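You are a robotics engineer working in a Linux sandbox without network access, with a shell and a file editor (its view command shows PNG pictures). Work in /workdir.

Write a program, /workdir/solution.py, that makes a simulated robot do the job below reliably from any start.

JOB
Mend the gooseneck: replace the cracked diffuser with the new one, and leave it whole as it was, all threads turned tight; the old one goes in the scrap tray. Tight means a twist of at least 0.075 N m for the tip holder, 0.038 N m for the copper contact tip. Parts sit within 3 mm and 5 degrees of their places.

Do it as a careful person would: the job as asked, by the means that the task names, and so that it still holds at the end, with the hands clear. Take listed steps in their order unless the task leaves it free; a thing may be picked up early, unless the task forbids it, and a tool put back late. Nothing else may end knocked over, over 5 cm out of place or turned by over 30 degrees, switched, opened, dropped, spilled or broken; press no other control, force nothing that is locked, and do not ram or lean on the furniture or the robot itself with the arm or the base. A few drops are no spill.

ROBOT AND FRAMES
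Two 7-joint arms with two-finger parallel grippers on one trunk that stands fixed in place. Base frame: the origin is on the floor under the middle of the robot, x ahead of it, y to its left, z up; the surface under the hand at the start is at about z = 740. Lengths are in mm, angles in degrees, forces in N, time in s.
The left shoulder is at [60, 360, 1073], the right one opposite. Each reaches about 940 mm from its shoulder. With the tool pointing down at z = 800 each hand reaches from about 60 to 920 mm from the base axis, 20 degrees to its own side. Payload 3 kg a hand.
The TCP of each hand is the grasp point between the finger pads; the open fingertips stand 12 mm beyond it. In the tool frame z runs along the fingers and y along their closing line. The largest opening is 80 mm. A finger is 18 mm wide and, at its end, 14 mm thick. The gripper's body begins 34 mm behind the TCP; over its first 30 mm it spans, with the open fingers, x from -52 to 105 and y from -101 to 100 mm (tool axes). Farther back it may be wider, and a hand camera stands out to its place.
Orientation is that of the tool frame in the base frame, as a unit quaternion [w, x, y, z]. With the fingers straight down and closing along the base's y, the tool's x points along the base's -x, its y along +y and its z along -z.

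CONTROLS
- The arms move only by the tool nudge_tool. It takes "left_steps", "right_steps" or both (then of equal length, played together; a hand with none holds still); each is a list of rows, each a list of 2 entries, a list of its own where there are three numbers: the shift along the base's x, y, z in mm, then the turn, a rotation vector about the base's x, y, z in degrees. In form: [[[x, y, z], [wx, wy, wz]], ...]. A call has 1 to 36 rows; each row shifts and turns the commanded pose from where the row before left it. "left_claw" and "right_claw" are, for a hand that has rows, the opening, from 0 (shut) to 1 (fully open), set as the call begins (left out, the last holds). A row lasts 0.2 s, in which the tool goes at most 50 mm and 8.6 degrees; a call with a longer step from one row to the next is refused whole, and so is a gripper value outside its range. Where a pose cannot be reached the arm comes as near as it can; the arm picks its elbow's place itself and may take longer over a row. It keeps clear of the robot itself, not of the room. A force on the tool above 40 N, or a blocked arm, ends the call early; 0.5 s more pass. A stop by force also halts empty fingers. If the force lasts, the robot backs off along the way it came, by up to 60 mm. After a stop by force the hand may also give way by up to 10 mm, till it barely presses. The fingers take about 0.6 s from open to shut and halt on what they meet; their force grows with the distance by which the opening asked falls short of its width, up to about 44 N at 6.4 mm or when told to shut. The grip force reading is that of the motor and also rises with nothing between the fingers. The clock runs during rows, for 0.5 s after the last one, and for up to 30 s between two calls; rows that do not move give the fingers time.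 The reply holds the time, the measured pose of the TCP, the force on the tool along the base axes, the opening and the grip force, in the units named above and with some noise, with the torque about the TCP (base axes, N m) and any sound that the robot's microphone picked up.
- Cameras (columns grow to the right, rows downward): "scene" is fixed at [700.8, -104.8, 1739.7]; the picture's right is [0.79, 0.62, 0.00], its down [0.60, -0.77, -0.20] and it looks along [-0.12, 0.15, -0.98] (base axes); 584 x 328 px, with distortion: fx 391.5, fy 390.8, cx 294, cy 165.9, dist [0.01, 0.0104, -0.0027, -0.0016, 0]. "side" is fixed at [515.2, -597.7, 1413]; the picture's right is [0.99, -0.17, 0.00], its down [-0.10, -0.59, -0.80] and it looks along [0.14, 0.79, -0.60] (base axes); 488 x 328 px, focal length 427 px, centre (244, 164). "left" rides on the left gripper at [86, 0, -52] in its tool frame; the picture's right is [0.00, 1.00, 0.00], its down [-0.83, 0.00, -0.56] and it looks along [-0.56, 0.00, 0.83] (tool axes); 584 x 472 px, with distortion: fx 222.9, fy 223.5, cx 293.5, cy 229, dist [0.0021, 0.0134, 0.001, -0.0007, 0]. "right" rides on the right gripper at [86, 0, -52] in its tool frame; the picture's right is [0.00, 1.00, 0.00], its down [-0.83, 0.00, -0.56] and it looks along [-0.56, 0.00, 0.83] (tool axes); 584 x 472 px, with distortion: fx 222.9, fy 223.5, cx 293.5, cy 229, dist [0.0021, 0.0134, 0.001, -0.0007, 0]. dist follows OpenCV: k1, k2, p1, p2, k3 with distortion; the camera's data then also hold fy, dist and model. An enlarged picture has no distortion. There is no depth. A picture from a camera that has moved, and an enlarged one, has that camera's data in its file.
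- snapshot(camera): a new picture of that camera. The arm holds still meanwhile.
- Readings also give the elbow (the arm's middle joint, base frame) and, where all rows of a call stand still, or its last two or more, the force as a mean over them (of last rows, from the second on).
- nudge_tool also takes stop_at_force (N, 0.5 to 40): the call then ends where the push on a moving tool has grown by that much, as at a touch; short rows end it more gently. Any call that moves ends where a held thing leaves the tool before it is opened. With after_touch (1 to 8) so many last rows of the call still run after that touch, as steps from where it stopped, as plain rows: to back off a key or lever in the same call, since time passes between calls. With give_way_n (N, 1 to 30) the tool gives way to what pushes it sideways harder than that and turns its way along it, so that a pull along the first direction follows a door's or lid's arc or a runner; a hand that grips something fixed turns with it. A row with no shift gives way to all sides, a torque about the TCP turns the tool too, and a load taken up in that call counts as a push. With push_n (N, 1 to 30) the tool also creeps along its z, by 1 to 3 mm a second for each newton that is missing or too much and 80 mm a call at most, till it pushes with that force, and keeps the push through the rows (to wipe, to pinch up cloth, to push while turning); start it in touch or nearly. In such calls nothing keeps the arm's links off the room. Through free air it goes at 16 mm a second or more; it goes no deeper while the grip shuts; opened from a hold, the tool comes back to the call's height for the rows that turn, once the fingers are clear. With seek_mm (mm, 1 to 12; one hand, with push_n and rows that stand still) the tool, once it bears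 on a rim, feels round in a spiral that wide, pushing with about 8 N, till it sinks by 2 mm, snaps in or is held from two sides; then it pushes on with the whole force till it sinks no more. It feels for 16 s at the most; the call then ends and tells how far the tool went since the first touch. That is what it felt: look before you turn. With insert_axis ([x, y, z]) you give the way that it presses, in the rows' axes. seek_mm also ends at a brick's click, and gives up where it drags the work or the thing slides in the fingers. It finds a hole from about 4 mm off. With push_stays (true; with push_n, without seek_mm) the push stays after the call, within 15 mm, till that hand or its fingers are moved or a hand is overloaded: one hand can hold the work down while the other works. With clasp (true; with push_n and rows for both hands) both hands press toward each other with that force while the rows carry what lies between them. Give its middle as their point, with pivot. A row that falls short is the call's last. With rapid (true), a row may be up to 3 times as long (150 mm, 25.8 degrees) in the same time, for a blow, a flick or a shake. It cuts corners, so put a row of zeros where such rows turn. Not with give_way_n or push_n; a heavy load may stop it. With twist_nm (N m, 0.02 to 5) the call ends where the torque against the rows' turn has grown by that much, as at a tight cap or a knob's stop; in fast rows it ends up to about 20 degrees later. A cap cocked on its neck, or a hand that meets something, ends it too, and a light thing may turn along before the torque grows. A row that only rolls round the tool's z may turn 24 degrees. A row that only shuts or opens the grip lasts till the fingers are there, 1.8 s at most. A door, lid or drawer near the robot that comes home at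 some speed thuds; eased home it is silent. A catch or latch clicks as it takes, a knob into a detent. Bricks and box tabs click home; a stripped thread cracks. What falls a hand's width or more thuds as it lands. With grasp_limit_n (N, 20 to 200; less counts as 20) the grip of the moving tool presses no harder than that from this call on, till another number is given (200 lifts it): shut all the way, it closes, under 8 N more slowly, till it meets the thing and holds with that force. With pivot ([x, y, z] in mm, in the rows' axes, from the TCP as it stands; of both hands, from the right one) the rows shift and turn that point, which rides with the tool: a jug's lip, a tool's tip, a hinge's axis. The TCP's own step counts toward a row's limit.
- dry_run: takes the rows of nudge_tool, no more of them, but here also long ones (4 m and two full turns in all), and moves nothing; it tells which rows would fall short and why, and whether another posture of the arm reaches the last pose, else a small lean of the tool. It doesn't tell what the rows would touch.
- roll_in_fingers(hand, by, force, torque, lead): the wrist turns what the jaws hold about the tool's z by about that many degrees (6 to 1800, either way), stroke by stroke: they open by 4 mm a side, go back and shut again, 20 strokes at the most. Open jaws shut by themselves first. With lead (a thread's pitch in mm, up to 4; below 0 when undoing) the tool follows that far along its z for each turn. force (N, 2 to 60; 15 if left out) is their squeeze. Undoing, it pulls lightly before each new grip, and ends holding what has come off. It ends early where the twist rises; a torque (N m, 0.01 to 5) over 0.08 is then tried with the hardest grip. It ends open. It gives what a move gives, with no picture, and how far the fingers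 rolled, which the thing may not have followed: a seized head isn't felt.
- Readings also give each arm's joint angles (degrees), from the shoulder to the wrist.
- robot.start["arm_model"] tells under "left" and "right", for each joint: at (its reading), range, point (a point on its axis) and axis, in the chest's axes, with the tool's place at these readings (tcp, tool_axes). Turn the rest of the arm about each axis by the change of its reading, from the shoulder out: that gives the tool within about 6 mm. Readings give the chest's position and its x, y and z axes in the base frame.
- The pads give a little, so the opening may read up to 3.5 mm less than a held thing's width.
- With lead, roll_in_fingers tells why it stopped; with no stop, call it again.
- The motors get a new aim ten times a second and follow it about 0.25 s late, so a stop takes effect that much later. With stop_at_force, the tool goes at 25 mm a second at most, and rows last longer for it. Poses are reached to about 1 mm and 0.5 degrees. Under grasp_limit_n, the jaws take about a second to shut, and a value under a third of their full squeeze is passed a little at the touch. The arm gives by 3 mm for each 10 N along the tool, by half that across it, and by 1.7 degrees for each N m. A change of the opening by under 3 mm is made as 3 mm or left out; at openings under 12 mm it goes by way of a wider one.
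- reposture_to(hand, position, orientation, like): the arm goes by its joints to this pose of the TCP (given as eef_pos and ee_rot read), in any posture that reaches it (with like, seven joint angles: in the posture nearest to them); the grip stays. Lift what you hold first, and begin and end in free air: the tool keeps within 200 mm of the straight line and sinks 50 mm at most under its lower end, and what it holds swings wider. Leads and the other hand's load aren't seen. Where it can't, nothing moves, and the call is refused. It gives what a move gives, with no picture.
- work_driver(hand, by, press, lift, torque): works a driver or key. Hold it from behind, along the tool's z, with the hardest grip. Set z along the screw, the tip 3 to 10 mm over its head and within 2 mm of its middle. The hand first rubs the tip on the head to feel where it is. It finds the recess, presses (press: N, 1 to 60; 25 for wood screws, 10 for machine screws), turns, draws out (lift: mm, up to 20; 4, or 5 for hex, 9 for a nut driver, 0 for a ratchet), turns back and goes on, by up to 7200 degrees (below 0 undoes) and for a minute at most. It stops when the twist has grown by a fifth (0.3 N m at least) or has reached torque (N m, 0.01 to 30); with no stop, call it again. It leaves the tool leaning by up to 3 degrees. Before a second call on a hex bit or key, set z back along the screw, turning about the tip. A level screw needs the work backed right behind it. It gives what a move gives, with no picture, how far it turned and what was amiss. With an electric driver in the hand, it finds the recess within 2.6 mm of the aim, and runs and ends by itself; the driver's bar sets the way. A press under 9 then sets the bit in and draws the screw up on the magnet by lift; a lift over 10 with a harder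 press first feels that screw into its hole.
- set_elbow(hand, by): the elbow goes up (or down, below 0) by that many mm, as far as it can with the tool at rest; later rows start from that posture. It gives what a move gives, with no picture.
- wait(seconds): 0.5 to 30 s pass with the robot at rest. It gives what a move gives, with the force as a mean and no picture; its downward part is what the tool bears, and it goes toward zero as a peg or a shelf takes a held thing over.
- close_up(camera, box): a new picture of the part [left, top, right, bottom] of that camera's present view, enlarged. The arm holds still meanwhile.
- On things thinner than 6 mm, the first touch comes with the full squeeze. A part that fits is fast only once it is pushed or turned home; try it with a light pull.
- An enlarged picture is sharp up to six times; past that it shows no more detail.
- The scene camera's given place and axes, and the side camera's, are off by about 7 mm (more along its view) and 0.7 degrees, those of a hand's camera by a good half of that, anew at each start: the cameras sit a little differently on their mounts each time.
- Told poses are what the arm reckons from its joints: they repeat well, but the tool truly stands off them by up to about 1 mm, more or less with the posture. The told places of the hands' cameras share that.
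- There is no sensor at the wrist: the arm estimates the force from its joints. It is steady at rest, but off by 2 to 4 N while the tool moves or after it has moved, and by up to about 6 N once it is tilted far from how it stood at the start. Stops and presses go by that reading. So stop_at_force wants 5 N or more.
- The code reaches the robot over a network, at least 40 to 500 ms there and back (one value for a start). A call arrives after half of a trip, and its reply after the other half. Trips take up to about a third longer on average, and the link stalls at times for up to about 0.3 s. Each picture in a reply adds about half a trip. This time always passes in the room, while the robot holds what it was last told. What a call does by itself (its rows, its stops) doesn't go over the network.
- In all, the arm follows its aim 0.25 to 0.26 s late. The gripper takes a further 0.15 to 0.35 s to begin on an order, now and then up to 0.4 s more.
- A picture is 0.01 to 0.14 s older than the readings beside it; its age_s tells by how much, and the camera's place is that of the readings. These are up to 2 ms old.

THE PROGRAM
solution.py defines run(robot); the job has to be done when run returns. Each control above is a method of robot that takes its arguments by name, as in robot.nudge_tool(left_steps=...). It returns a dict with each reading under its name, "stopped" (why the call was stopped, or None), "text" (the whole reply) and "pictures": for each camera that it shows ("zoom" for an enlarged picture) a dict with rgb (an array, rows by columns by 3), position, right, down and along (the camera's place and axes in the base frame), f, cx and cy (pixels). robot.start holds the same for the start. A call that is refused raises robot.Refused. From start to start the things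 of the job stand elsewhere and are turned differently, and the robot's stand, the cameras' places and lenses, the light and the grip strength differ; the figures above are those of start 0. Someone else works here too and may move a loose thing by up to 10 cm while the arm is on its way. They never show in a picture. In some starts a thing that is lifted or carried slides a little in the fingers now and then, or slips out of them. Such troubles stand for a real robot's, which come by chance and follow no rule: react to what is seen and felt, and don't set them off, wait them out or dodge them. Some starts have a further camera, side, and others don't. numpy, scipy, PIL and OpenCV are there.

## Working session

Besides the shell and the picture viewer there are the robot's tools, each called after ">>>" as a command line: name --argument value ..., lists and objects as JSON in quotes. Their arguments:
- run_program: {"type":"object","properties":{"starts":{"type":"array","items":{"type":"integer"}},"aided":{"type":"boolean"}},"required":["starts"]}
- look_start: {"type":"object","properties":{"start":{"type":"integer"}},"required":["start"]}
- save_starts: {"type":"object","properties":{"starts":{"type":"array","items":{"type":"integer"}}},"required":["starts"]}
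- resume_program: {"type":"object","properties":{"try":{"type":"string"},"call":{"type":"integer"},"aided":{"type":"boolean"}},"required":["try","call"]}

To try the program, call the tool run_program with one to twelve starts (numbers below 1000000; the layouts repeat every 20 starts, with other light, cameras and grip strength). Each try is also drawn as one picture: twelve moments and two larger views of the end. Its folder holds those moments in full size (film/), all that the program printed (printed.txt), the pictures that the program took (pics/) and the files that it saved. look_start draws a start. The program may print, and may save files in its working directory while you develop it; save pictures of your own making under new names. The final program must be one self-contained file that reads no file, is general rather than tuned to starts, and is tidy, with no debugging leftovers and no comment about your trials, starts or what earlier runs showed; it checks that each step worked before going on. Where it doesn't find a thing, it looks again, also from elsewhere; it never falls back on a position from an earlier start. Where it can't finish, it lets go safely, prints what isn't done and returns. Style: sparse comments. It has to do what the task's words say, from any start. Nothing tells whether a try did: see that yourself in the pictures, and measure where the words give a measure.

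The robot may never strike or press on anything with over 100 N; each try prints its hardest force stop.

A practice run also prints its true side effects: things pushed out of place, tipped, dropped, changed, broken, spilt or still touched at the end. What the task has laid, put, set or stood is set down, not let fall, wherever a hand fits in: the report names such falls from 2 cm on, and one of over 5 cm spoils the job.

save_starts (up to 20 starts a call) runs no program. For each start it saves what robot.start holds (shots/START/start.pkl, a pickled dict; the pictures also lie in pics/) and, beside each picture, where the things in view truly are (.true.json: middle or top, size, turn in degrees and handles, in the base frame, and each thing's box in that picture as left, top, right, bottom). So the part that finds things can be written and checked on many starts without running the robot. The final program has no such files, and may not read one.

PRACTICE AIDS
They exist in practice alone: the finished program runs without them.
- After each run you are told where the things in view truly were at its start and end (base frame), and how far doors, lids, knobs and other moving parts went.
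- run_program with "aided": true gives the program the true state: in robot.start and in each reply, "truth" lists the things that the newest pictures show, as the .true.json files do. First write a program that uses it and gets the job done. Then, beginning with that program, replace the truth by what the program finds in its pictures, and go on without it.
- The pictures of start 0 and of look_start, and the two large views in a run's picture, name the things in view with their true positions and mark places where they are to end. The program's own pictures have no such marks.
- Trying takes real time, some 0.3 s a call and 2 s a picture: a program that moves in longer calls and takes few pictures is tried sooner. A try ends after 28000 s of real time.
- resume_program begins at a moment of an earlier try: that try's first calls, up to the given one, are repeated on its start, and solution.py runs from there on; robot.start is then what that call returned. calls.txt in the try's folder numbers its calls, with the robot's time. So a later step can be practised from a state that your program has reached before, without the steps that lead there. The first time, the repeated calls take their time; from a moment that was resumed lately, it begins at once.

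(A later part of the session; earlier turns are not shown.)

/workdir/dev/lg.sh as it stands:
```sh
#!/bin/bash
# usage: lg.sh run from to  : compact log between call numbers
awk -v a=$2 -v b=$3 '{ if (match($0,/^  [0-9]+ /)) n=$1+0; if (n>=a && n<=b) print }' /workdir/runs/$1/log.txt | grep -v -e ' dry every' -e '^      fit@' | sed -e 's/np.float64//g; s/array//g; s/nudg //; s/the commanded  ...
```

```bash
cd /workdir && dev/lg.sh 026_start49 108 275 200 | grep -v 'REC.*False' | head -150
```

```text
 108 t256 l [659.1, -60.3, 878.2] y-0.1 p-0.1 F[-0.8, -0.5, 0.7] w43.0 g0 
 109 t257 l force=8.0 [658.9, -60.5, 870.4] y-0.1 p-0.1 F[0.3, -0.3, 0.1] w43.0 g0 
 110 t259 l _claw=0.0 [659.1, -60.2, 870.2] y-0.1 p-0.1 F[0.2, -0.2, -0.1] w18.2 g46 
 111 t260 l [659.3, -60.2, 890.2] y-0.1 p-0.1 F[-0.5, -1.8, -2.1] w18.2 g46 
 112 t262 l [658.6, -60.2, 910.6] y-0.1 p-0.1 F[0.6, 0.5, -1.4] w18.2 g45 
 113 t263 l [658.8, -59.7, 930.8] y0.0 p-0.2 F[0.4, -1.0, -1.4] w18.2 g46 
 114 t264 l [689.6, 137.1, 984.7] y0.2 p0.2 F[0.0, -1.0, -1.0] w18.2 g46 
@@ DROP cracked diffuser [ 29.89 196.54 244.5 ]
 115 t266 l _claw=0.3 [700.2, 202.2, 1001.5] y0.3 p0.2 F[0.7, -1.8, -0.4] w24.2 g0 heard: thud
 116 t268 l _claw=0.0 [700.1, 202.1, 1001.6] y0.3 p0.2 F[0.5, -1.8, -0.3] w0.0 g33 
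!!! the cracked diffuser slipped out of the fingers
 117 t270 wait r conds=2.0 [419.9, -479.8, 1130.0] y-0.2 p0.1 F[-0.7, -0.6, 0.1] w31.5 g0 
 118 t272 l _claw=1.0 [680.3, 207.2, 1100.6] y-14.0 p-0.0 F[0.1, -0.5, -1.7] w80.0 g0 
 REC cracked diffuser True 0.91  foot_h 2.6 TRUE [694.0, 164.0, 756.0] tilt 0
 128 t277 l _claw=1.0 [672.5, 169.2, 1005.6] y-17.2 p0.2 F[0.1, 0.2, -0.1] w80.0 g0 
 REC cracked diffuser True 0.91  foot_h 0.9 TRUE [694.0, 164.0, 756.0] tilt 0
 WAY left cracked diffuser ((32.29), ([692.52, 163.29, 757.15]), 0, 0, 42.8, ([0., 0., 0.]))
 131 t279 l _claw=0.53 [692.1, 162.3, 1005.2] y-0.1 p-0.1 F[-0.9, -0.2, -0.8] w43.0 g0 
 132 t289 l force=8.0 [692.1, 163.9, 792.6] y-0.2 p-0.1 F[0.1, -0.6, -0.8] w43.0 g0 
 REC cracked diffuser True 0.95  foot_h 3.2 TRUE [694.0, 164.0, 756.0] tilt 0
 134 t290 l force=8.0 [693.1, 164.1, 782.7] y-0.2 p-0.1 F[0.5, -0.3, -0.4] w43.0 g0 row 4 : TOUCH; 
 135 t292 l _claw=0.54 [693.1, 164.1, 782.7] y-0.2 p-0.1 F[0.3, -0.2, -0.2] w43.0 g0 
!!! the fingers missed the cracked diffuser
 136 t293 l _claw=0.64 [693.1, 164.0, 782.7] y-0.2 p-0.1 F[0.5, -0.2, -0.6] w51.0 g0 
 137 t295 l [693.3, 164.5, 1005.1] y-0.2 p0.0 F[0.6, -0.6, -1.2] w51.0 g0 
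 138 t297 l _claw=1.0 [674.9, 168.2, 1005.3] y-16.8 p0.2 F[1.0, -0.5, -0.7] w80.0 g0 
 REC cracked diffuser True 0.93  foot_h 2.8 TRUE [695.0, 163.0, 756.0] tilt 0
 WAY left cracked diffuser ((33.14), ([693.1 , 162.76, 758.95]), -180, 0, 42.8, ([0., 0., 0.]))
 141 t303 l _claw=0.53 [693.3, 162.4, 1005.2] y179.7 p-0.3 F[-0.3, -0.8, -1.0] w43.0 g0 
 142 t312 l force=8.0 [693.1, 162.0, 794.8] y179.8 p-0.1 F[0.2, 0.3, -0.4] w43.0 g0 
 REC cracked diffuser True 0.94  foot_h 3.6 TRUE [695.0, 163.0, 756.0] tilt 0
 144 t314 l force=8.0 [694.2, 163.2, 782.6] y179.8 p-0.1 F[0.1, 1.1, -0.1] w43.0 g0 row 5 : TOUCH; 
 145 t315 l _claw=0.54 [693.4, 162.6, 782.6] y179.8 p-0.1 F[-0.2, -0.5, -0.2] w43.0 g0 
!!! the fingers missed the cracked diffuser
 146 t317 l _claw=0.64 [693.3, 162.6, 782.5] y-179.7 p-0.1 F[0.2, -0.8, -0.7] w51.0 g0 
 147 t319 l [693.7, 163.4, 1005.7] y179.9 p0.1 F[0.2, -0.3, -1.0] w51.0 g0 
 148 t324 l _claw=1.0 [674.6, 169.3, 1004.9] y-17.2 p0.0 F[0.6, 0.0, -1.4] w80.0 g0 
 REC cracked diffuser True 0.90  foot_h 3.1 TRUE [695.0, 162.0, 756.0] tilt 0
 WAY left cracked diffuser ((37.11), ([693.23, 161.86, 759.26]), 0, -15, 42.8, ([0., 0., 0.]))
 151 t327 l _claw=0.53 [693.8, 161.4, 1005.3] y-0.1 p-14.9 F[0.5, -0.8, -0.6] w43.0 g0 
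 152 t336 l force=8.0 [692.8, 161.8, 794.8] y0.1 p-15.2 F[-0.1, -0.1, -1.0] w43.0 g0 
 REC cracked diffuser True 0.95  foot_h 2.9 TRUE [695.0, 162.0, 756.0] tilt 0
 154 t338 l force=8.0 [693.0, 161.6, 784.8] y0.1 p-15.2 F[-0.1, -0.8, 0.4] w43.0 g0 row 4 : TOUCH; 
 155 t339 l _claw=0.54 [693.0, 161.6, 784.8] y0.1 p-15.2 F[-0.3, -0.7, 0.7] w43.0 g0 
!!! the fingers missed the cracked diffuser
 156 t341 l _claw=0.64 [693.3, 162.6, 784.6] y0.1 p-15.2 F[-0.1, -1.1, -0.5] w51.0 g0 
 157 t343 l [693.4, 162.0, 1005.7] y0.1 p-15.2 F[0.7, 0.0, -1.4] w51.0 g0 
 158 t345 l _claw=1.0 [675.0, 168.7, 1004.6] y-17.5 p0.2 F[-0.1, -1.9, 0.0] w80.0 g0 
 REC cracked diffuser True 0.89  foot_h 2.6 TRUE [696.0, 162.0, 756.0] tilt 0
 WAY left cracked diffuser None
 WAY right cracked diffuser None
 WAY left cracked diffuser ((37.40), ([693.54, 161.86, 758.8 ]), 0, 15, 42.8, ([0., 0., 0.]))
 161 t366 l _claw=0.53 [694.0, 160.6, 1004.9] y0.2 p14.8 F[-0.3, 0.6, 0.7] w43.0 g0 
 162 t375 l force=8.0 [693.7, 162.3, 794.1] y0.1 p15.2 F[-0.4, -0.2, 1.6] w43.0 g0 
 REC cracked diffuser True 0.95  foot_h 3.5 TRUE [696.0, 162.0, 756.0] tilt 0
 164 t377 l force=8.0 [694.9, 161.4, 784.7] y0.1 p15.2 F[-0.4, 0.2, 2.4] w43.0 g0 row 5 : TOUCH; 
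 165 t378 l _claw=0.54 [694.1, 162.7, 784.7] y0.1 p15.2 F[0.3, -0.3, 0.7] w43.0 g0 
!!! the fingers missed the cracked diffuser
 166 t379 l _claw=0.64 [694.2, 162.7, 784.5] y0.1 p15.2 F[1.0, 0.0, 2.8] w51.0 g0 
 167 t381 l [693.5, 161.8, 1005.7] y0.0 p15.1 F[0.1, -1.0, -1.3] w51.0 g0 
 168 t383 l _claw=1.0 [677.0, 167.9, 1004.2] y-17.5 p0.1 F[0.1, -0.6, -1.4] w80.0 g0 
 REC cracked diffuser True 0.91  foot_h 1.9 TRUE [696.0, 160.0, 756.0] tilt 0
 WAY left cracked diffuser None
 WAY right cracked diffuser None
 WAY left cracked diffuser ((36.10), ([694.95, 159.81, 758.12]), 20, 0, 42.8, ([0., 0., 0.]))
 171 t404 l _claw=0.53 [695.3, 159.3, 1005.0] y20.0 p-0.2 F[0.1, 0.4, -0.9] w43.0 g0 
 172 t413 l force=8.0 [694.9, 159.7, 793.5] y20.0 p0.2 F[-0.4, 0.2, 0.2] w43.0 g0 
 174 t416 wait r conds=2.0 [419.9, -479.7, 1130.0] y-0.2 p0.1 F[-1.5, -0.4, -0.5] w31.5 g0 
 175 t418 l [695.3, 160.5, 1005.5] y20.0 p0.2 F[0.5, -0.7, -1.7] w43.0 g0 
 176 t420 l _claw=1.0 [675.7, 165.6, 1098.9] y-17.5 p-0.3 F[0.7, -0.8, -1.6] w80.0 g0 
 REC cracked diffuser True 0.89  foot_h 3.2 TRUE [696.0, 160.0, 756.0] tilt 0
 187 t425 l _claw=1.0 [673.8, 165.5, 1006.1] y-17.4 p0.2 F[-0.1, 0.2, -0.2] w80.0 g0 
 REC cracked diffuser True 0.92  foot_h 1.6 TRUE [696.0, 160.0, 756.0] tilt 0
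 WAY left cracked diffuser None
 WAY right cracked diffuser None
 WAY left cracked diffuser ((36.42), ([694.72, 159.58, 757.85]), -180, -15, 42.8, ([0., 0., 0.]))
 190 t449 l _claw=0.53 [694.8, 159.8, 1006.4] y179.7 p-15.1 F[-0.5, 0.4, -1.0] w43.0 g0 
 191 t458 l force=8.0 [694.7, 159.9, 792.8] y-179.8 p-15.1 F[-0.2, -0.7, 0.1] w43.0 g0 
 REC cracked diffuser True 0.94  foot_h 3.3 TRUE [696.0, 160.0, 756.0] tilt 0
 193 t460 l force=8.0 [695.0, 160.1, 784.4] y-179.8 p-14.9 F[-1.0, -0.8, 0.4] w43.0 g0 row 4 : TOUCH; 
 194 t461 l _claw=0.54 [695.0, 160.0, 784.4] y-179.8 p-14.9 F[-1.3, -0.9, 0.3] w43.0 g0 
!!! the fingers missed the cracked diffuser
 195 t463 l _claw=0.64 [695.0, 160.0, 784.4] y-179.8 p-14.9 F[-1.3, -1.0, -0.1] w51.0 g0 
 196 t465 l [695.0, 160.3, 1005.6] y-179.8 p-14.9 F[0.9, -0.1, -0.3] w51.0 g0 
 197 t470 l _claw=1.0 [676.3, 165.9, 1005.2] y-17.5 p0.1 F[1.0, -0.5, -0.3] w80.0 g0 
 REC cracked diffuser True 0.90  foot_h 1.6 TRUE [696.0, 160.0, 756.0] tilt 0
 WAY left cracked diffuser None
 WAY right cracked diffuser None
 WAY left cracked diffuser ((36.71), ([694.62, 159.44, 757.81]), -160, 0, 42.8, ([0., 0., 0.]))
 200 t495 l _claw=0.53 [694.1, 159.5, 1005.4] y-160.2 p-0.1 F[-0.9, -0.2, -0.3] w43.0 g0 
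 201 t504 l force=8.0 [694.9, 159.3, 793.9] y-160.0 p-0.1 F[0.5, -0.2, 0.2] w43.0 g0 
 REC cracked diffuser True 0.96  foot_h 3.6 TRUE [696.0, 160.0, 756.0] tilt 0
 203 t506 l force=8.0 [695.8, 159.9, 782.7] y-160.0 p-0.1 F[-0.7, -0.3, 0.4] w43.0 g0 row 5 : TOUCH; 
 204 t507 l _claw=0.54 [694.5, 159.2, 782.9] y-160.0 p-0.2 F[-0.8, -0.2, -1.2] w43.0 g0 
!!! the fingers missed the cracked diffuser
 205 t509 l _claw=0.64 [694.6, 159.1, 783.0] y-160.0 p0.2 F[-0.5, -0.7, -0.3] w51.0 g0 
 206 t511 l [695.2, 159.7, 1005.0] y-159.9 p0.0 F[-0.5, -0.7, -2.1] w51.0 g0 
 207 t515 l _claw=1.0 [675.2, 164.7, 1004.3] y-17.4 p0.1 F[-0.6, -0.4, -1.8] w80.0 g0 
 REC cracked diffuser True 0.90  foot_h 3.4 TRUE [696.0, 159.0, 756.0] tilt 0
 WAY left cracked diffuser ((55.09), ([727.83, 77.87, 768.65]), 60, -52, 0, ([-11.86, 28.64, 0. ]))
 210 t535 l _claw=0.0 [728.3, 78.2, 1005.6] y59.7 p-52.0 F[0.9, -1.5, -6.6] w0.0 g36 
 211 t545 l force=8.0 [727.2, 77.6, 768.2] y60.1 p-52.1 F[1.2, -0.7, -5.6] w0.0 g35 
 212 t546 l _claw=0.0 [727.2, 77.5, 768.4] y60.1 p-52.1 F[1.2, -0.4, -5.7] w0.0 g35 
 213 t548 l force=8.0 [715.2, 106.1, 770.8] y60.1 p-52.1 F[1.8, -1.9, -5.5] w0.0 g35 
 214 t549 l [717.1, 102.1, 770.7] y60.1 p-52.1 F[1.4, -0.1, -5.5] w0.0 g36 
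 215 t552 l [717.0, 101.7, 1005.2] y60.3 p-52.0 F[0.7, -1.0, -5.6] w0.0 g36 
 216 t556 l _claw=1.0 [662.2, 192.2, 1005.7] y-15.6 p-0.0 F[-0.1, -0.8, -0.8] w79.7 g0 
 REC cracked diffuser True 0.92  foot_h 3.1 TRUE [693.0, 161.0, 756.0] tilt 0
 WAY left cracked diffuser ((37.20), ([690.92, 160.52, 759.29]), -180, 15, 42.8, ([0., 0., 0.]))
 219 t563 l _claw=0.53 [691.6, 160.9, 1005.9] y-180.0 p14.8 F[-1.1, -0.3, -0.6] w42.6 g0 
 220 t572 l force=8.0 [691.2, 160.4, 794.2] y-180.0 p14.9 F[-0.7, -0.1, 1.0] w42.6 g0 
 REC cracked diffuser True 0.91  foot_h 4.0 TRUE [693.0, 161.0, 756.0] tilt 0
 222 t574 l force=8.0 [691.6, 160.3, 784.5] y-180.0 p14.9 F[1.7, 1.5, 0.7] w42.6 g0 row 5 : TOUCH; 
 223 t575 l _claw=0.53 [691.6, 160.2, 784.6] y-180.0 p14.9 F[1.7, 1.3, -0.1] w42.6 g0 
!!! the fingers missed the cracked diffuser
 224 t577 l _claw=0.63 [691.6, 160.3, 784.6] y-180.0 p15.2 F[1.2, 1.0, -0.8] w50.6 g0 
 225 t579 l [691.1, 160.1, 1004.7] y179.9 p15.1 F[-0.2, 0.0, -1.9] w50.6 g0 
 226 t585 l _claw=1.0 [672.5, 167.1, 1004.6] y-17.5 p-0.1 F[0.1, -0.1, 0.0] w79.6 g0 
 REC cracked diffuser True 0.92  foot_h 3.3 TRUE [694.0, 160.0, 756.0] tilt 0
 WAY left cracked diffuser ((44.74), ([691.83, 159.54, 759.49]), 20, -15, 42.8, ([0., 0., 0.]))
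 229 t588 l _claw=0.53 [691.0, 159.3, 1005.0] y19.9 p-14.8 F[-0.3, -0.1, -2.2] w42.6 g0 
 230 t597 l force=8.0 [692.6, 159.5, 794.9] y19.9 p-14.8 F[-0.7, -0.5, -1.3] w42.6 g0 
 232 t600 wait r conds=2.0 [420.1, -479.9, 1130.1] y-0.2 p0.1 F[-0.4, 1.6, 0.8] w31.5 g0 
 233 t602 l [692.9, 159.5, 1005.7] y19.9 p-15.0 F[1.1, -1.0, -2.2] w42.6 g0 
 234 t605 l _claw=1.0 [672.8, 165.4, 1099.7] y-17.4 p-0.1 F[0.3, -0.5, -1.3] w79.6 g0 
 REC cracked diffuser True 0.90  foot_h 2.9 TRUE [694.0, 160.0, 756.0] tilt 0
 245 t610 l _claw=1.0 [671.8, 165.7, 1005.5] y-17.4 p-0.1 F[-0.5, 0.5, 0.9] w79.6 g0 
 REC cracked diffuser True 0.91  foot_h 1.3 TRUE [694.0, 160.0, 756.0] tilt 0
 WAY left cracked diffuser ((48.12), ([692.31, 159.7 , 757.48]), -160, 15, 42.8, ([0., 0., 0.]))
 248 t617 l _claw=0.53 [691.5, 160.5, 1006.4] y-160.1 p15.1 F[0.1, -0.2, -1.5] w42.6 g0 
 249 t626 l force=8.0 [692.5, 159.5, 792.1] y-160.2 p15.0 F[-0.1, -0.4, -0.8] w42.6 g0 
 REC cracked diffuser True 0.92  foot_h 3.7 TRUE [694.0, 160.0, 756.0] tilt 0
 251 t628 l force=8.0 [692.8, 158.6, 784.7] y-160.2 p15.0 F[0.4, 0.3, 0.5] w42.6 g0 row 3 : TOUCH; 
 252 t629 l _claw=0.53 [692.8, 158.8, 784.7] y-160.2 p15.0 F[0.2, 0.2, 0.7] w42.6 g0 
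!!! the fingers missed the cracked diffuser
 253 t630 l _claw=0.63 [692.8, 158.8, 784.7] y-160.2 p15.0 F[0.2, 0.5, 0.4] w50.7 g0 
 254 t632 l [692.6, 159.4, 1004.9] y-160.2 p15.0 F[-0.6, -0.2, -2.5] w50.7 g0 
 255 t638 l _claw=1.0 [673.0, 164.9, 1005.1] y-17.2 p0.2 F[0.9, -0.9, -0.2] w79.7 g0 
 REC cracked diffuser True 0.90  foot_h 1.1 TRUE [694.0, 159.0, 756.0] tilt 0
 WAY left cracked diffuser None
 WAY right cracked diffuser None
 WAY left cracked diffuser ((44.58), ([692.87, 158.71, 757.32]), 20, 15, 42.8, ([0., 0., 0.]))
 258 t659 l _claw=0.53 [693.0, 159.2, 1005.1] y20.0 p15.0 F[0.5, 0.6, 0.0] w42.6 g0 
 259 t668 l force=8.0 [693.2, 158.2, 793.1] y19.8 p14.9 F[-0.3, -0.4, 1.2] w42.6 g0 
 261 t671 wait r conds=2.0 [420.2, -479.9, 1130.1] y-0.2 p0.1 F[-0.7, 0.7, -1.0] w31.5 g0 
 262 t673 l [693.2, 159.0, 1004.7] y19.9 p14.8 F[-0.6, 0.8, -0.2] w42.6 g0 
 263 t676 l _claw=1.0 [673.2, 164.0, 1100.8] y-17.8 p0.3 F[0.6, -0.3, -1.2] w79.7 g0 
 REC cracked diffuser True 0.76  foot_h 9.2 TRUE [694.0, 159.0, 756.0] tilt 0
 272 t682 l [419.7, 480.2, 1129.1] y0.0 p-0.1 F[1.2, -1.7, -0.5] w79.7 g0 
 273 t685 r _claw=1.0 [724.8, -291.8, 1004.8] y5.8 p-0.1 F[-1.3, -0.3, 0.5] w80.0 g0 
```

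View /workdir/runs/026_start49/film.png

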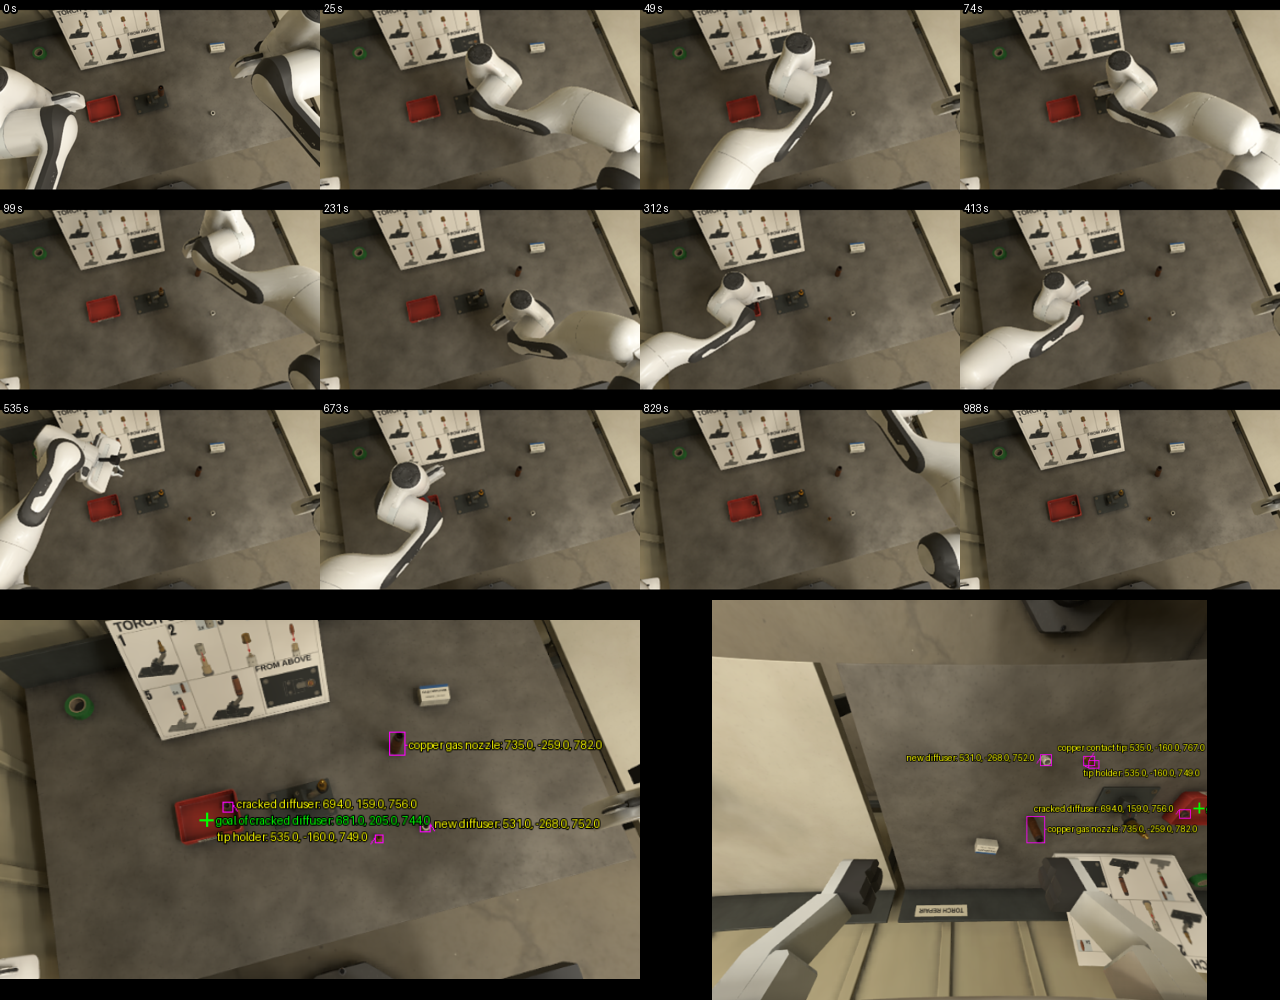

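```bash
cd /workdir && grep -h -e SURVEY -e TRAY runs/026_start4*/log.txt | cut -c1-120 | awk '/SURVEY/{print; n=0} /TRAY/{if(n++<1)print}'; dev/lg.sh 026_start49 262 474 250 | grep -v 'REC.*False' | tail -60
```

```text
      SURVEY [657.28 -58.34   0.  ] [684.  205.5   0. ] (array([949.67,  45.16,   0.  ]), np.float64(4.0))
      TRAY [679.5 207.    0. ] 90.0
      SURVEY [ 710.09 -160.43    0.  ] [724.5 115.5   0. ] (array([976.4 , -44.51,   0.  ]), np.float64(-18.0))
      TRAY [729. 111.   0.] 90.0
      SURVEY [663.1  -59.63   0.  ] [676.5 205.5   0. ] (array([1022.1 ,  -32.48,    0.  ]), np.float64(1.0))
      TRAY [679.5 210.    0. ] 90.0
      SURVEY [707.22 -11.58   0.  ] [727.5 259.5   0. ] (array([928.76,  25.27,   0.  ]), np.float64(10.0))
      TRAY [727.5 262.5   0. ] 90.0
      SURVEY [663.86 -61.79   0.  ] [681. 216.   0.] (array([1030.5,   72. ,    0. ]), np.float64(0.0))
      TRAY [679.5 211.5   0. ] 90.0
      SURVEY [661.31  38.17   0.  ] [678. 306.   0.] (array([924.09, 191.2 ,   0.  ]), np.float64(-4.0))
      TRAY [678. 312.   0.] 90.0
      SURVEY [ 658.56 -164.86    0.  ] [675.  109.5   0. ] (array([ 946.5, -162. ,    0. ]), np.float64(0.0))
      TRAY [676.5 109.5   0. ] 90.0
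      SURVEY [663.84 -58.38   0.  ] [675.  214.5   0. ] (array([901.13, -26.49,   0.  ]), np.float64(-10.0))
      TRAY [679.5 210.    0. ] 90.0
      SURVEY [657.39 -59.67   0.  ] [673.5 207.    0. ] (array([927.18,  39.76,   0.  ]), np.float64(2.0))
      TRAY [679.5 210.    0. ] 90.0
      SURVEY [653.63 -63.95   0.  ] [672. 216.   0.] (array([995.83,  74.94,   0.  ]), np.float64(-1.0))
 294 t732 r _claw=1.0 [579.1, -373.1, 1099.8] y-1.4 p-0.1 F[-0.2, 0.7, 0.1] w80.0 g0 
 302 t739 r _claw=1.0 [782.7, -393.7, 1099.2] y98.9 p-0.1 F[-1.7, -0.1, 0.6] w80.0 g0 
 310 t745 r _claw=1.0 [798.7, -373.0, 1100.6] y178.9 p-0.1 F[-0.6, -0.2, 0.9] w80.0 g0 
 322 t757 r _claw=1.0 [775.4, -353.6, 1101.5] y-81.6 p0.3 F[-1.3, 0.5, -1.7] w80.0 g0 
 328 t762 r [420.0, -480.5, 1128.8] y0.2 p-0.2 F[0.1, 0.6, -0.3] w80.0 g0 
 329 t766 l _claw=1.0 [624.2, -96.4, 1099.6] y-38.5 p-0.2 F[-0.1, 0.4, -1.2] w79.7 g0 
 REC cracked diffuser True 0.77  foot_h 9.3 TRUE [694.0, 159.0, 756.0] tilt 0
 333 t771 l [420.0, 480.3, 1131.1] y-0.6 p0.3 F[0.5, -1.0, -0.5] w79.7 g0 
 334 t774 r _claw=1.0 [729.9, -283.1, 1005.7] y6.1 p0.1 F[-1.9, 0.7, -0.5] w80.0 g0 
 WAY left cracked diffuser None
 WAY right cracked diffuser None
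 WAY left cracked diffuser None
 WAY right cracked diffuser ((-36.81), ([ 749.05, -282.07, 757.36]), -60, -25, 35, ([ 34.44, -83.15, 0. ]))
 337 t788 r _claw=0.44 [748.4, -282.9, 1006.3] y-59.7 p-24.8 F[-1.2, 0.4, 1.2] w34.7 g0 
 338 t798 r force=8.0 [749.7, -282.3, 757.0] y-60.2 p-25.2 F[-0.3, 1.1, 1.6] w34.7 g0 
 339 t800 r _claw=0.0 [749.6, -282.5, 756.9] y-60.2 p-25.2 F[-0.2, 1.0, 1.8] w0.0 g35 
 340 t804 r force=8.0 [783.3, -366.1, 758.9] y-60.2 p-25.2 F[-0.7, 1.8, 0.9] w0.0 g35 
 341 t806 r _claw=0.44 [783.2, -366.2, 758.7] y-60.2 p-25.2 F[-0.9, 1.7, 0.8] w35.0 g0 
 342 t808 r [783.8, -366.8, 1004.8] y-60.1 p-25.3 F[-2.1, 0.3, 1.6] w35.0 g0 
 343 t812 r _claw=1.0 [762.8, -365.6, 1006.0] y-0.3 p-0.1 F[-0.4, 0.7, -1.4] w79.7 g0 
 345 t815 wait r conds=2.0 [762.9, -365.5, 1005.8] y-0.3 p-0.1 F[-0.5, 0.9, -1.4] w79.7 g0 
 346 t817 r _claw=1.0 [763.3, -365.2, 1100.0] y-0.3 p0.1 F[-2.6, 0.1, 0.4] w79.7 g0 
 355 t822 r _claw=1.0 [583.7, -366.3, 1099.6] y-0.9 p-0.0 F[-0.3, 0.3, -0.1] w79.7 g0 
 363 t829 r _claw=1.0 [786.4, -385.4, 1099.6] y99.7 p0.0 F[-1.4, 0.2, 0.3] w79.7 g0 
 371 t835 r _claw=1.0 [803.6, -366.0, 1100.6] y179.7 p0.0 F[-1.0, -0.3, -0.7] w79.7 g0 
 383 t847 r _claw=1.0 [780.0, -346.4, 1100.7] y-80.6 p0.0 F[-0.9, 1.8, -0.6] w79.7 g0 
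 388 t852 r [420.0, -480.1, 1130.3] y0.1 p-0.0 F[-1.0, 0.8, -1.0] w79.7 g0 
 389 t856 l _claw=1.0 [624.4, -97.3, 1099.4] y-38.9 p-0.4 F[0.4, -0.3, 1.6] w79.7 g0 
 REC cracked diffuser True 0.77  foot_h 9.2 TRUE [694.0, 159.0, 756.0] tilt 0
 393 t861 l [420.0, 480.4, 1130.5] y0.1 p0.1 F[0.3, -1.7, -0.4] w79.7 g0 
 394 t864 r _claw=1.0 [733.8, -281.4, 1005.3] y6.5 p-0.1 F[-1.8, 0.1, -0.2] w79.7 g0 
 WAY left cracked diffuser None
 WAY right cracked diffuser None
 WAY left cracked diffuser None
 WAY right cracked diffuser ((-37.11), ([ 753.04, -278.76, 757.32]), -45, -25, 34, ([ -0., -90., 0.]))
 397 t876 r _claw=0.42 [752.3, -278.6, 1005.4] y-44.8 p-24.8 F[-2.5, 0.9, 0.1] w34.5 g0 
 398 t886 r force=8.0 [753.1, -278.6, 757.1] y-45.3 p-25.0 F[-1.0, 1.6, 1.4] w34.5 g0 
 399 t888 r _claw=0.0 [753.3, -278.3, 757.1] y-45.3 p-25.0 F[-1.2, 1.5, 1.3] w0.0 g32 
 400 t892 r force=8.0 [752.6, -368.4, 759.4] y-45.4 p-25.0 F[-1.0, 0.8, -0.6] w0.0 g31 
 401 t894 r _claw=0.42 [752.8, -368.2, 759.5] y-45.4 p-25.0 F[-1.2, 0.9, -0.6] w34.1 g0 
 402 t896 r [752.9, -368.1, 1005.1] y-45.5 p-25.0 F[-0.9, 1.0, -0.5] w34.1 g0 
 403 t899 r _claw=1.0 [732.8, -367.6, 1005.0] y-0.2 p0.0 F[-1.5, 1.3, -1.4] w79.7 g0 
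 405 t902 wait r conds=2.0 [732.8, -367.7, 1005.0] y-0.3 p0.0 F[-1.7, 1.2, -1.2] w79.7 g0 
 406 t904 r _claw=1.0 [732.4, -368.9, 1099.7] y-1.0 p0.2 F[-0.6, 0.5, 0.0] w79.7 g0 
 414 t909 r _claw=1.0 [552.8, -367.2, 1100.8] y-0.9 p-0.1 F[-1.0, 2.0, 0.3] w79.7 g0 
 423 t916 r _claw=1.0 [756.8, -388.3, 1100.2] y99.5 p-0.2 F[-1.8, 0.3, -0.3] w79.7 g0 
 432 t922 r _claw=1.0 [772.4, -368.5, 1100.0] y179.1 p0.3 F[-1.4, 1.1, 0.3] w79.7 g0 
 441 t934 r _claw=1.0 [749.0, -348.5, 1100.1] y-80.6 p-0.3 F[-0.9, -0.1, -0.3] w79.7 g0 
 446 t939 r [420.3, -481.0, 1130.1] y0.1 p0.3 F[0.3, 0.7, 0.7] w79.7 g0 
 447 t942 l _claw=1.0 [624.4, -96.3, 1100.1] y-39.0 p-0.1 F[0.8, 1.1, -0.2] w79.7 g0 
 459 t949 l _claw=1.0 [407.3, -93.8, 1099.8] y-52.7 p0.1 F[1.9, 0.6, -0.7] w79.7 g0 
 471 t958 l [414.9, 243.8, 1117.6] y-21.8 p0.4 F[0.1, -0.5, -0.4] w79.7 g0 the left forearm leant on something, up to 44 N | hardest press of base, trunk or arm so far: 40 N | row 11 : the arm was blocked (forearm on something outside); 
!!! the left arm was stopped or fell short
=== STEP 471 ['fit the new diffuser']
 472 t959 l [414.9, 258.0, 1118.7] y-20.5 p0.3 F[0.2, -0.4, -1.5] w79.7 g0 the left forearm leant on something, up to 13 N | hardest press of base, trunk or arm so far: 40 N | row 3 : the arm was blocked (forearm on something outside); 
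!!! the left arm was stopped or fell short
 473 t961 l [414.2, 260.0, 1118.4] y-20.5 p0.3 F[0.5, -0.2, -0.9] w79.7 g0 the left forearm leant on something, up to 56 N | hardest press of base, trunk or arm so far: 56 N | row 2 : the arm was blocked; 
!!! the left arm was stopped or fell short
 474 t963 l [414.0, 261.3, 1118.2] y-20.5 p0.3 F[1.1, -0.5, -0.2] w79.7 g0 the left forearm leant on something, up to 48 N | hardest press of base, trunk or arm so far: 56 N | row 2 : the arm was blocked (forearm on something outside); 
!!! the left arm was stopped or fell short
```

```bash
cd /workdir && dev/lg.sh 026_start48 160 1000 200 | grep -v 'REC.*False' | awk 'NR<75'
```

```text
 160 t386 r force=8.0 [799.9, -140.8, 756.3] y10.1 p0.0 F[0.1, -1.0, 0.1] w43.0 g0 
 161 t387 r _claw=0.0 [799.7, -140.5, 756.1] y10.0 p0.1 F[0.1, -0.9, -0.3] w18.2 g44 
 162 t389 r [799.3, -140.1, 776.1] y10.0 p0.1 F[0.9, -0.8, -0.5] w18.2 g44 
 163 t391 r [799.1, -140.2, 931.2] y10.0 p-0.3 F[0.5, -0.1, -0.2] w18.2 g44 
 164 t392 r [695.6, -80.5, 931.7] y2.6 p0.3 F[0.0, -2.4, 0.2] w18.2 g44 
@@ DROP new diffuser [ 35.1 -20.94 191.6 ]
 165 t394 r _claw=0.3 [660.8, -59.7, 932.3] y-0.1 p0.3 F[0.7, -1.6, 0.9] w24.1 g0 
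 166 t395 r _claw=0.0 [660.8, -59.7, 932.3] y-0.1 p0.3 F[0.6, -1.4, 1.0] w0.0 g33 
!!! the new diffuser slipped out of the fingers
 167 t396 r [660.5, -59.9, 1005.4] y-0.2 p0.3 F[0.3, -1.8, 0.1] w0.0 g33 
 168 t399 wait r conds=2.0 [660.5, -59.7, 1005.2] y-0.1 p0.3 F[0.3, -1.6, 0.0] w0.0 g33 
 169 t400 r _claw=1.0 [661.1, -59.5, 1004.0] y0.3 p0.0 F[0.5, -1.5, -0.6] w79.8 g0 
 171 t402 r _claw=1.0 [642.2, -68.2, 1100.7] y26.2 p0.2 F[0.3, -0.7, -0.2] w79.8 g0 
 REC new diffuser True 0.85  foot_h 9.3 TRUE [764.0, -124.0, 749.0] tilt 90
 174 t404 r _claw=1.0 [749.5, -130.2, 1004.8] y19.0 p-0.2 F[-1.4, -0.1, -1.1] w79.8 g0 
 REC new diffuser True 0.80  foot_h 9.5 TRUE [764.0, -124.0, 749.0] tilt 90
 176 t405 r _claw=1.0 [748.9, -129.5, 1005.0] y18.5 p-0.1 F[-1.2, -0.8, -1.1] w79.8 g0 
 REC new diffuser True 0.82  foot_h 9.4 TRUE [764.0, -124.0, 749.0] tilt 90
 WAY right new diffuser ((86.03), ([ 773.14, -126.11, 752.93]), -23.62, 0, (42.76), ([0., 0., 0.]))
 179 t408 r _claw=0.53 [772.7, -126.0, 1005.4] y-23.9 p-0.2 F[-0.6, -1.5, 0.4] w42.7 g0 
 180 t417 r force=8.0 [773.6, -126.0, 786.6] y-23.8 p-0.1 F[-0.1, -1.1, 1.3] w42.7 g0 
 REC new diffuser True 0.87  foot_h 8.9 TRUE [764.0, -124.0, 749.0] tilt 90
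 ENDS False cos 0.65 bore 0.90 chamfer 0.94 TRUE [764.0, -124.0, 749.0] tilt 90
 182 t419 r force=8.0 [769.6, -125.5, 761.0] y-23.8 p-0.1 F[-1.6, -0.2, 1.5] w42.7 g0 
 183 t420 r [770.1, -126.9, 761.1] y-23.8 p-0.1 F[-0.9, 0.0, 1.3] w42.7 g0 
 184 t420 r [770.4, -125.3, 760.8] y-23.8 p-0.1 F[-0.4, -0.5, 0.6] w42.7 g0 
 185 t421 r [770.9, -126.8, 761.0] y-23.8 p-0.1 F[-0.8, -0.3, 0.7] w42.7 g0 
 186 t422 r [769.6, -126.0, 761.0] y-23.8 p-0.1 F[-0.8, -0.9, 0.4] w42.7 g0 
 187 t423 r force=8.0 [769.7, -126.0, 752.6] y-23.8 p-0.1 F[-0.6, -1.2, 0.8] w42.7 g0 
 188 t424 r _claw=0.0 [769.9, -126.1, 752.7] y-23.8 p0.3 F[-0.2, -1.0, 0.7] w16.4 g44 
 189 t426 r [769.6, -126.4, 772.6] y-23.8 p0.2 F[-0.3, -0.8, -0.3] w16.4 g44 
 190 t428 r [769.4, -126.2, 931.9] y-23.8 p0.0 F[0.1, -1.0, -1.6] w16.4 g44 
 191 t430 r [760.5, -309.4, 930.8] y-0.0 p0.2 F[-0.1, -0.7, 0.9] w16.4 g44 
 HELD new diffuser True [18.2 0.16 4.24] lean 89.3 foot-post [ 81.82 -249.71 186.39] TRUE [754.0, -309.0, 927.0] tilt 90
 WAY right new diffuser ((8.73), ([ 758.34, -303.48, 753.71]), 110, (0.0), 34.4, ([0., 0., 0.]))
 195 t434 r [757.7, -303.7, 932.6] y110.1 p-0.2 F[-0.7, 0.1, -0.7] w16.4 g44 
 196 t436 r [758.3, -303.1, 793.5] y110.1 p-0.1 F[-0.6, -0.5, 0.8] w16.4 g44 
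 197 t440 r force=6.0 [758.4, -303.8, 752.9] y110.0 p-0.1 F[0.7, -1.7, 0.4] w16.4 g44 row 15 : TOUCH; 
 198 t441 r _claw=0.43 [758.4, -303.8, 752.9] y110.0 p-0.1 F[0.6, -1.7, 0.6] w34.6 g0 
 199 t443 r [758.6, -303.6, 778.0] y110.0 p-0.1 F[0.0, -1.9, -0.2] w34.6 g0 
 200 t445 r [758.4, -303.2, 1005.4] y110.0 p-0.1 F[0.2, -0.8, 0.6] w34.6 g0 
 REC new diffuser True 0.81  foot_h 8.9 TRUE [760.0, -310.0, 749.0] tilt 90
 202 t449 r _claw=1.0 [740.1, -307.7, 1004.9] y4.4 p0.2 F[-0.1, -0.7, 0.0] w80.1 g0 
 REC new diffuser True 0.79  foot_h 10.9 TRUE [760.0, -310.0, 749.0] tilt 90
 WAY right new diffuser ((37.95), ([ 760.47, -305.16, 756.58]), -71.81, 32, (42.76), ([0., 0., 0.]))
 205 t454 r _claw=0.53 [760.9, -305.1, 1005.6] y-71.7 p32.0 F[-1.6, -0.9, 0.4] w43.0 g0 
 206 t456 r [760.3, -304.6, 788.7] y-71.7 p32.0 F[-0.4, -2.0, -0.3] w43.0 g0 
 REC new diffuser True 0.82  foot_h 8.9 TRUE [760.0, -310.0, 749.0] tilt 90
 ENDS False cos 0.94 bore 0.92 chamfer 0.27 TRUE [760.0, -310.0, 749.0] tilt 90
 208 t457 r force=8.0 [758.6, -304.3, 763.8] y-71.6 p31.8 F[-0.7, -2.1, 0.9] w43.0 g0 
 209 t458 r force=8.0 [758.5, -304.3, 756.0] y-71.6 p31.8 F[-1.0, -1.5, 0.5] w43.0 g0 
 210 t460 r _claw=0.0 [758.6, -304.3, 756.0] y-71.6 p31.8 F[-0.8, -1.5, 0.2] w16.8 g44 
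 211 t462 r [757.9, -304.4, 775.1] y-71.6 p31.8 F[-1.3, -1.4, -0.2] w16.8 g44 
 212 t463 r [757.7, -305.0, 931.2] y-71.7 p31.9 F[-1.2, -0.3, -1.2] w16.8 g44 
 213 t467 r [761.1, -309.0, 931.3] y-0.2 p0.0 F[0.1, -1.0, -1.2] w16.8 g44 
 HELD new diffuser True [-11.37 0.06 14.35] lean -60.8 foot-post [ 111.97 -249.49 176.85] TRUE [762.0, -309.0, 922.0] tilt 58
 WAY right new diffuser ((10.04), ([ 760.48, -315.98, 758.55]), -90, (-55.0), 34.8, ([0., 0., 0.]))
 217 t470 r [760.1, -314.1, 932.5] y-67.0 p0.0 F[-1.0, -1.2, 0.2] w16.8 g45 
@@ DROP new diffuser [ 99.6 -254.54 192.4 ]
 218 t472 r _claw=0.29 [760.2, -315.5, 932.0] y-82.0 p-0.0 F[0.6, -0.6, 0.4] w22.8 g0 heard: thud
 219 t474 r _claw=0.0 [760.2, -315.5, 932.0] y-82.0 p-0.0 F[0.7, -0.5, 0.3] w0.0 g34 
!!! the new diffuser slipped out of the fingers
 220 t474 r [760.2, -315.3, 1004.0] y-82.0 p0.1 F[0.6, 0.1, -0.5] w0.0 g34 
 221 t477 wait r conds=2.0 [759.9, -315.4, 1004.9] y-82.0 p0.1 F[0.4, 0.4, -0.4] w0.0 g34 
 222 t480 r _claw=1.0 [739.6, -316.5, 1100.6] y3.6 p0.0 F[-0.8, -2.0, 0.2] w79.8 g0 
 229 t483 r _claw=1.0 [560.9, -317.2, 1100.5] y4.6 p-0.0 F[0.7, -0.9, 0.1] w79.8 g0 
 241 t489 r _claw=1.0 [765.0, -335.0, 1099.9] y104.1 p0.0 F[-1.3, -1.8, 0.3] w79.8 g0 
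 253 t495 r _claw=1.0 [780.0, -314.5, 1100.4] y-176.6 p-0.2 F[0.4, -1.4, -0.3] w79.8 g0 
 265 t505 r _claw=1.0 [756.7, -294.6, 1100.4] y-76.4 p-0.1 F[0.6, -1.6, 0.2] w79.8 g0 
 274 t510 r _claw=1.0 [621.6, -118.0, 1100.2] y23.4 p0.3 F[-0.7, -0.6, 0.1] w79.8 g0 
 286 t515 r _claw=1.0 [404.2, -121.3, 1100.6] y34.6 p0.1 F[0.5, -0.6, 0.0] w79.8 g0 
 298 t521 r _claw=1.0 [621.3, -436.8, 1099.6] y-7.6 p-0.0 F[-0.2, -1.0, 0.1] w79.8 g0 
 304 t524 r _claw=1.0 [400.4, -435.3, 1099.7] y-12.6 p0.1 F[0.0, -0.6, 1.6] w79.8 g0 
 310 t526 r [420.8, -480.4, 1130.3] y0.1 p-0.3 F[-0.1, -1.1, 0.8] w79.8 g0 
```

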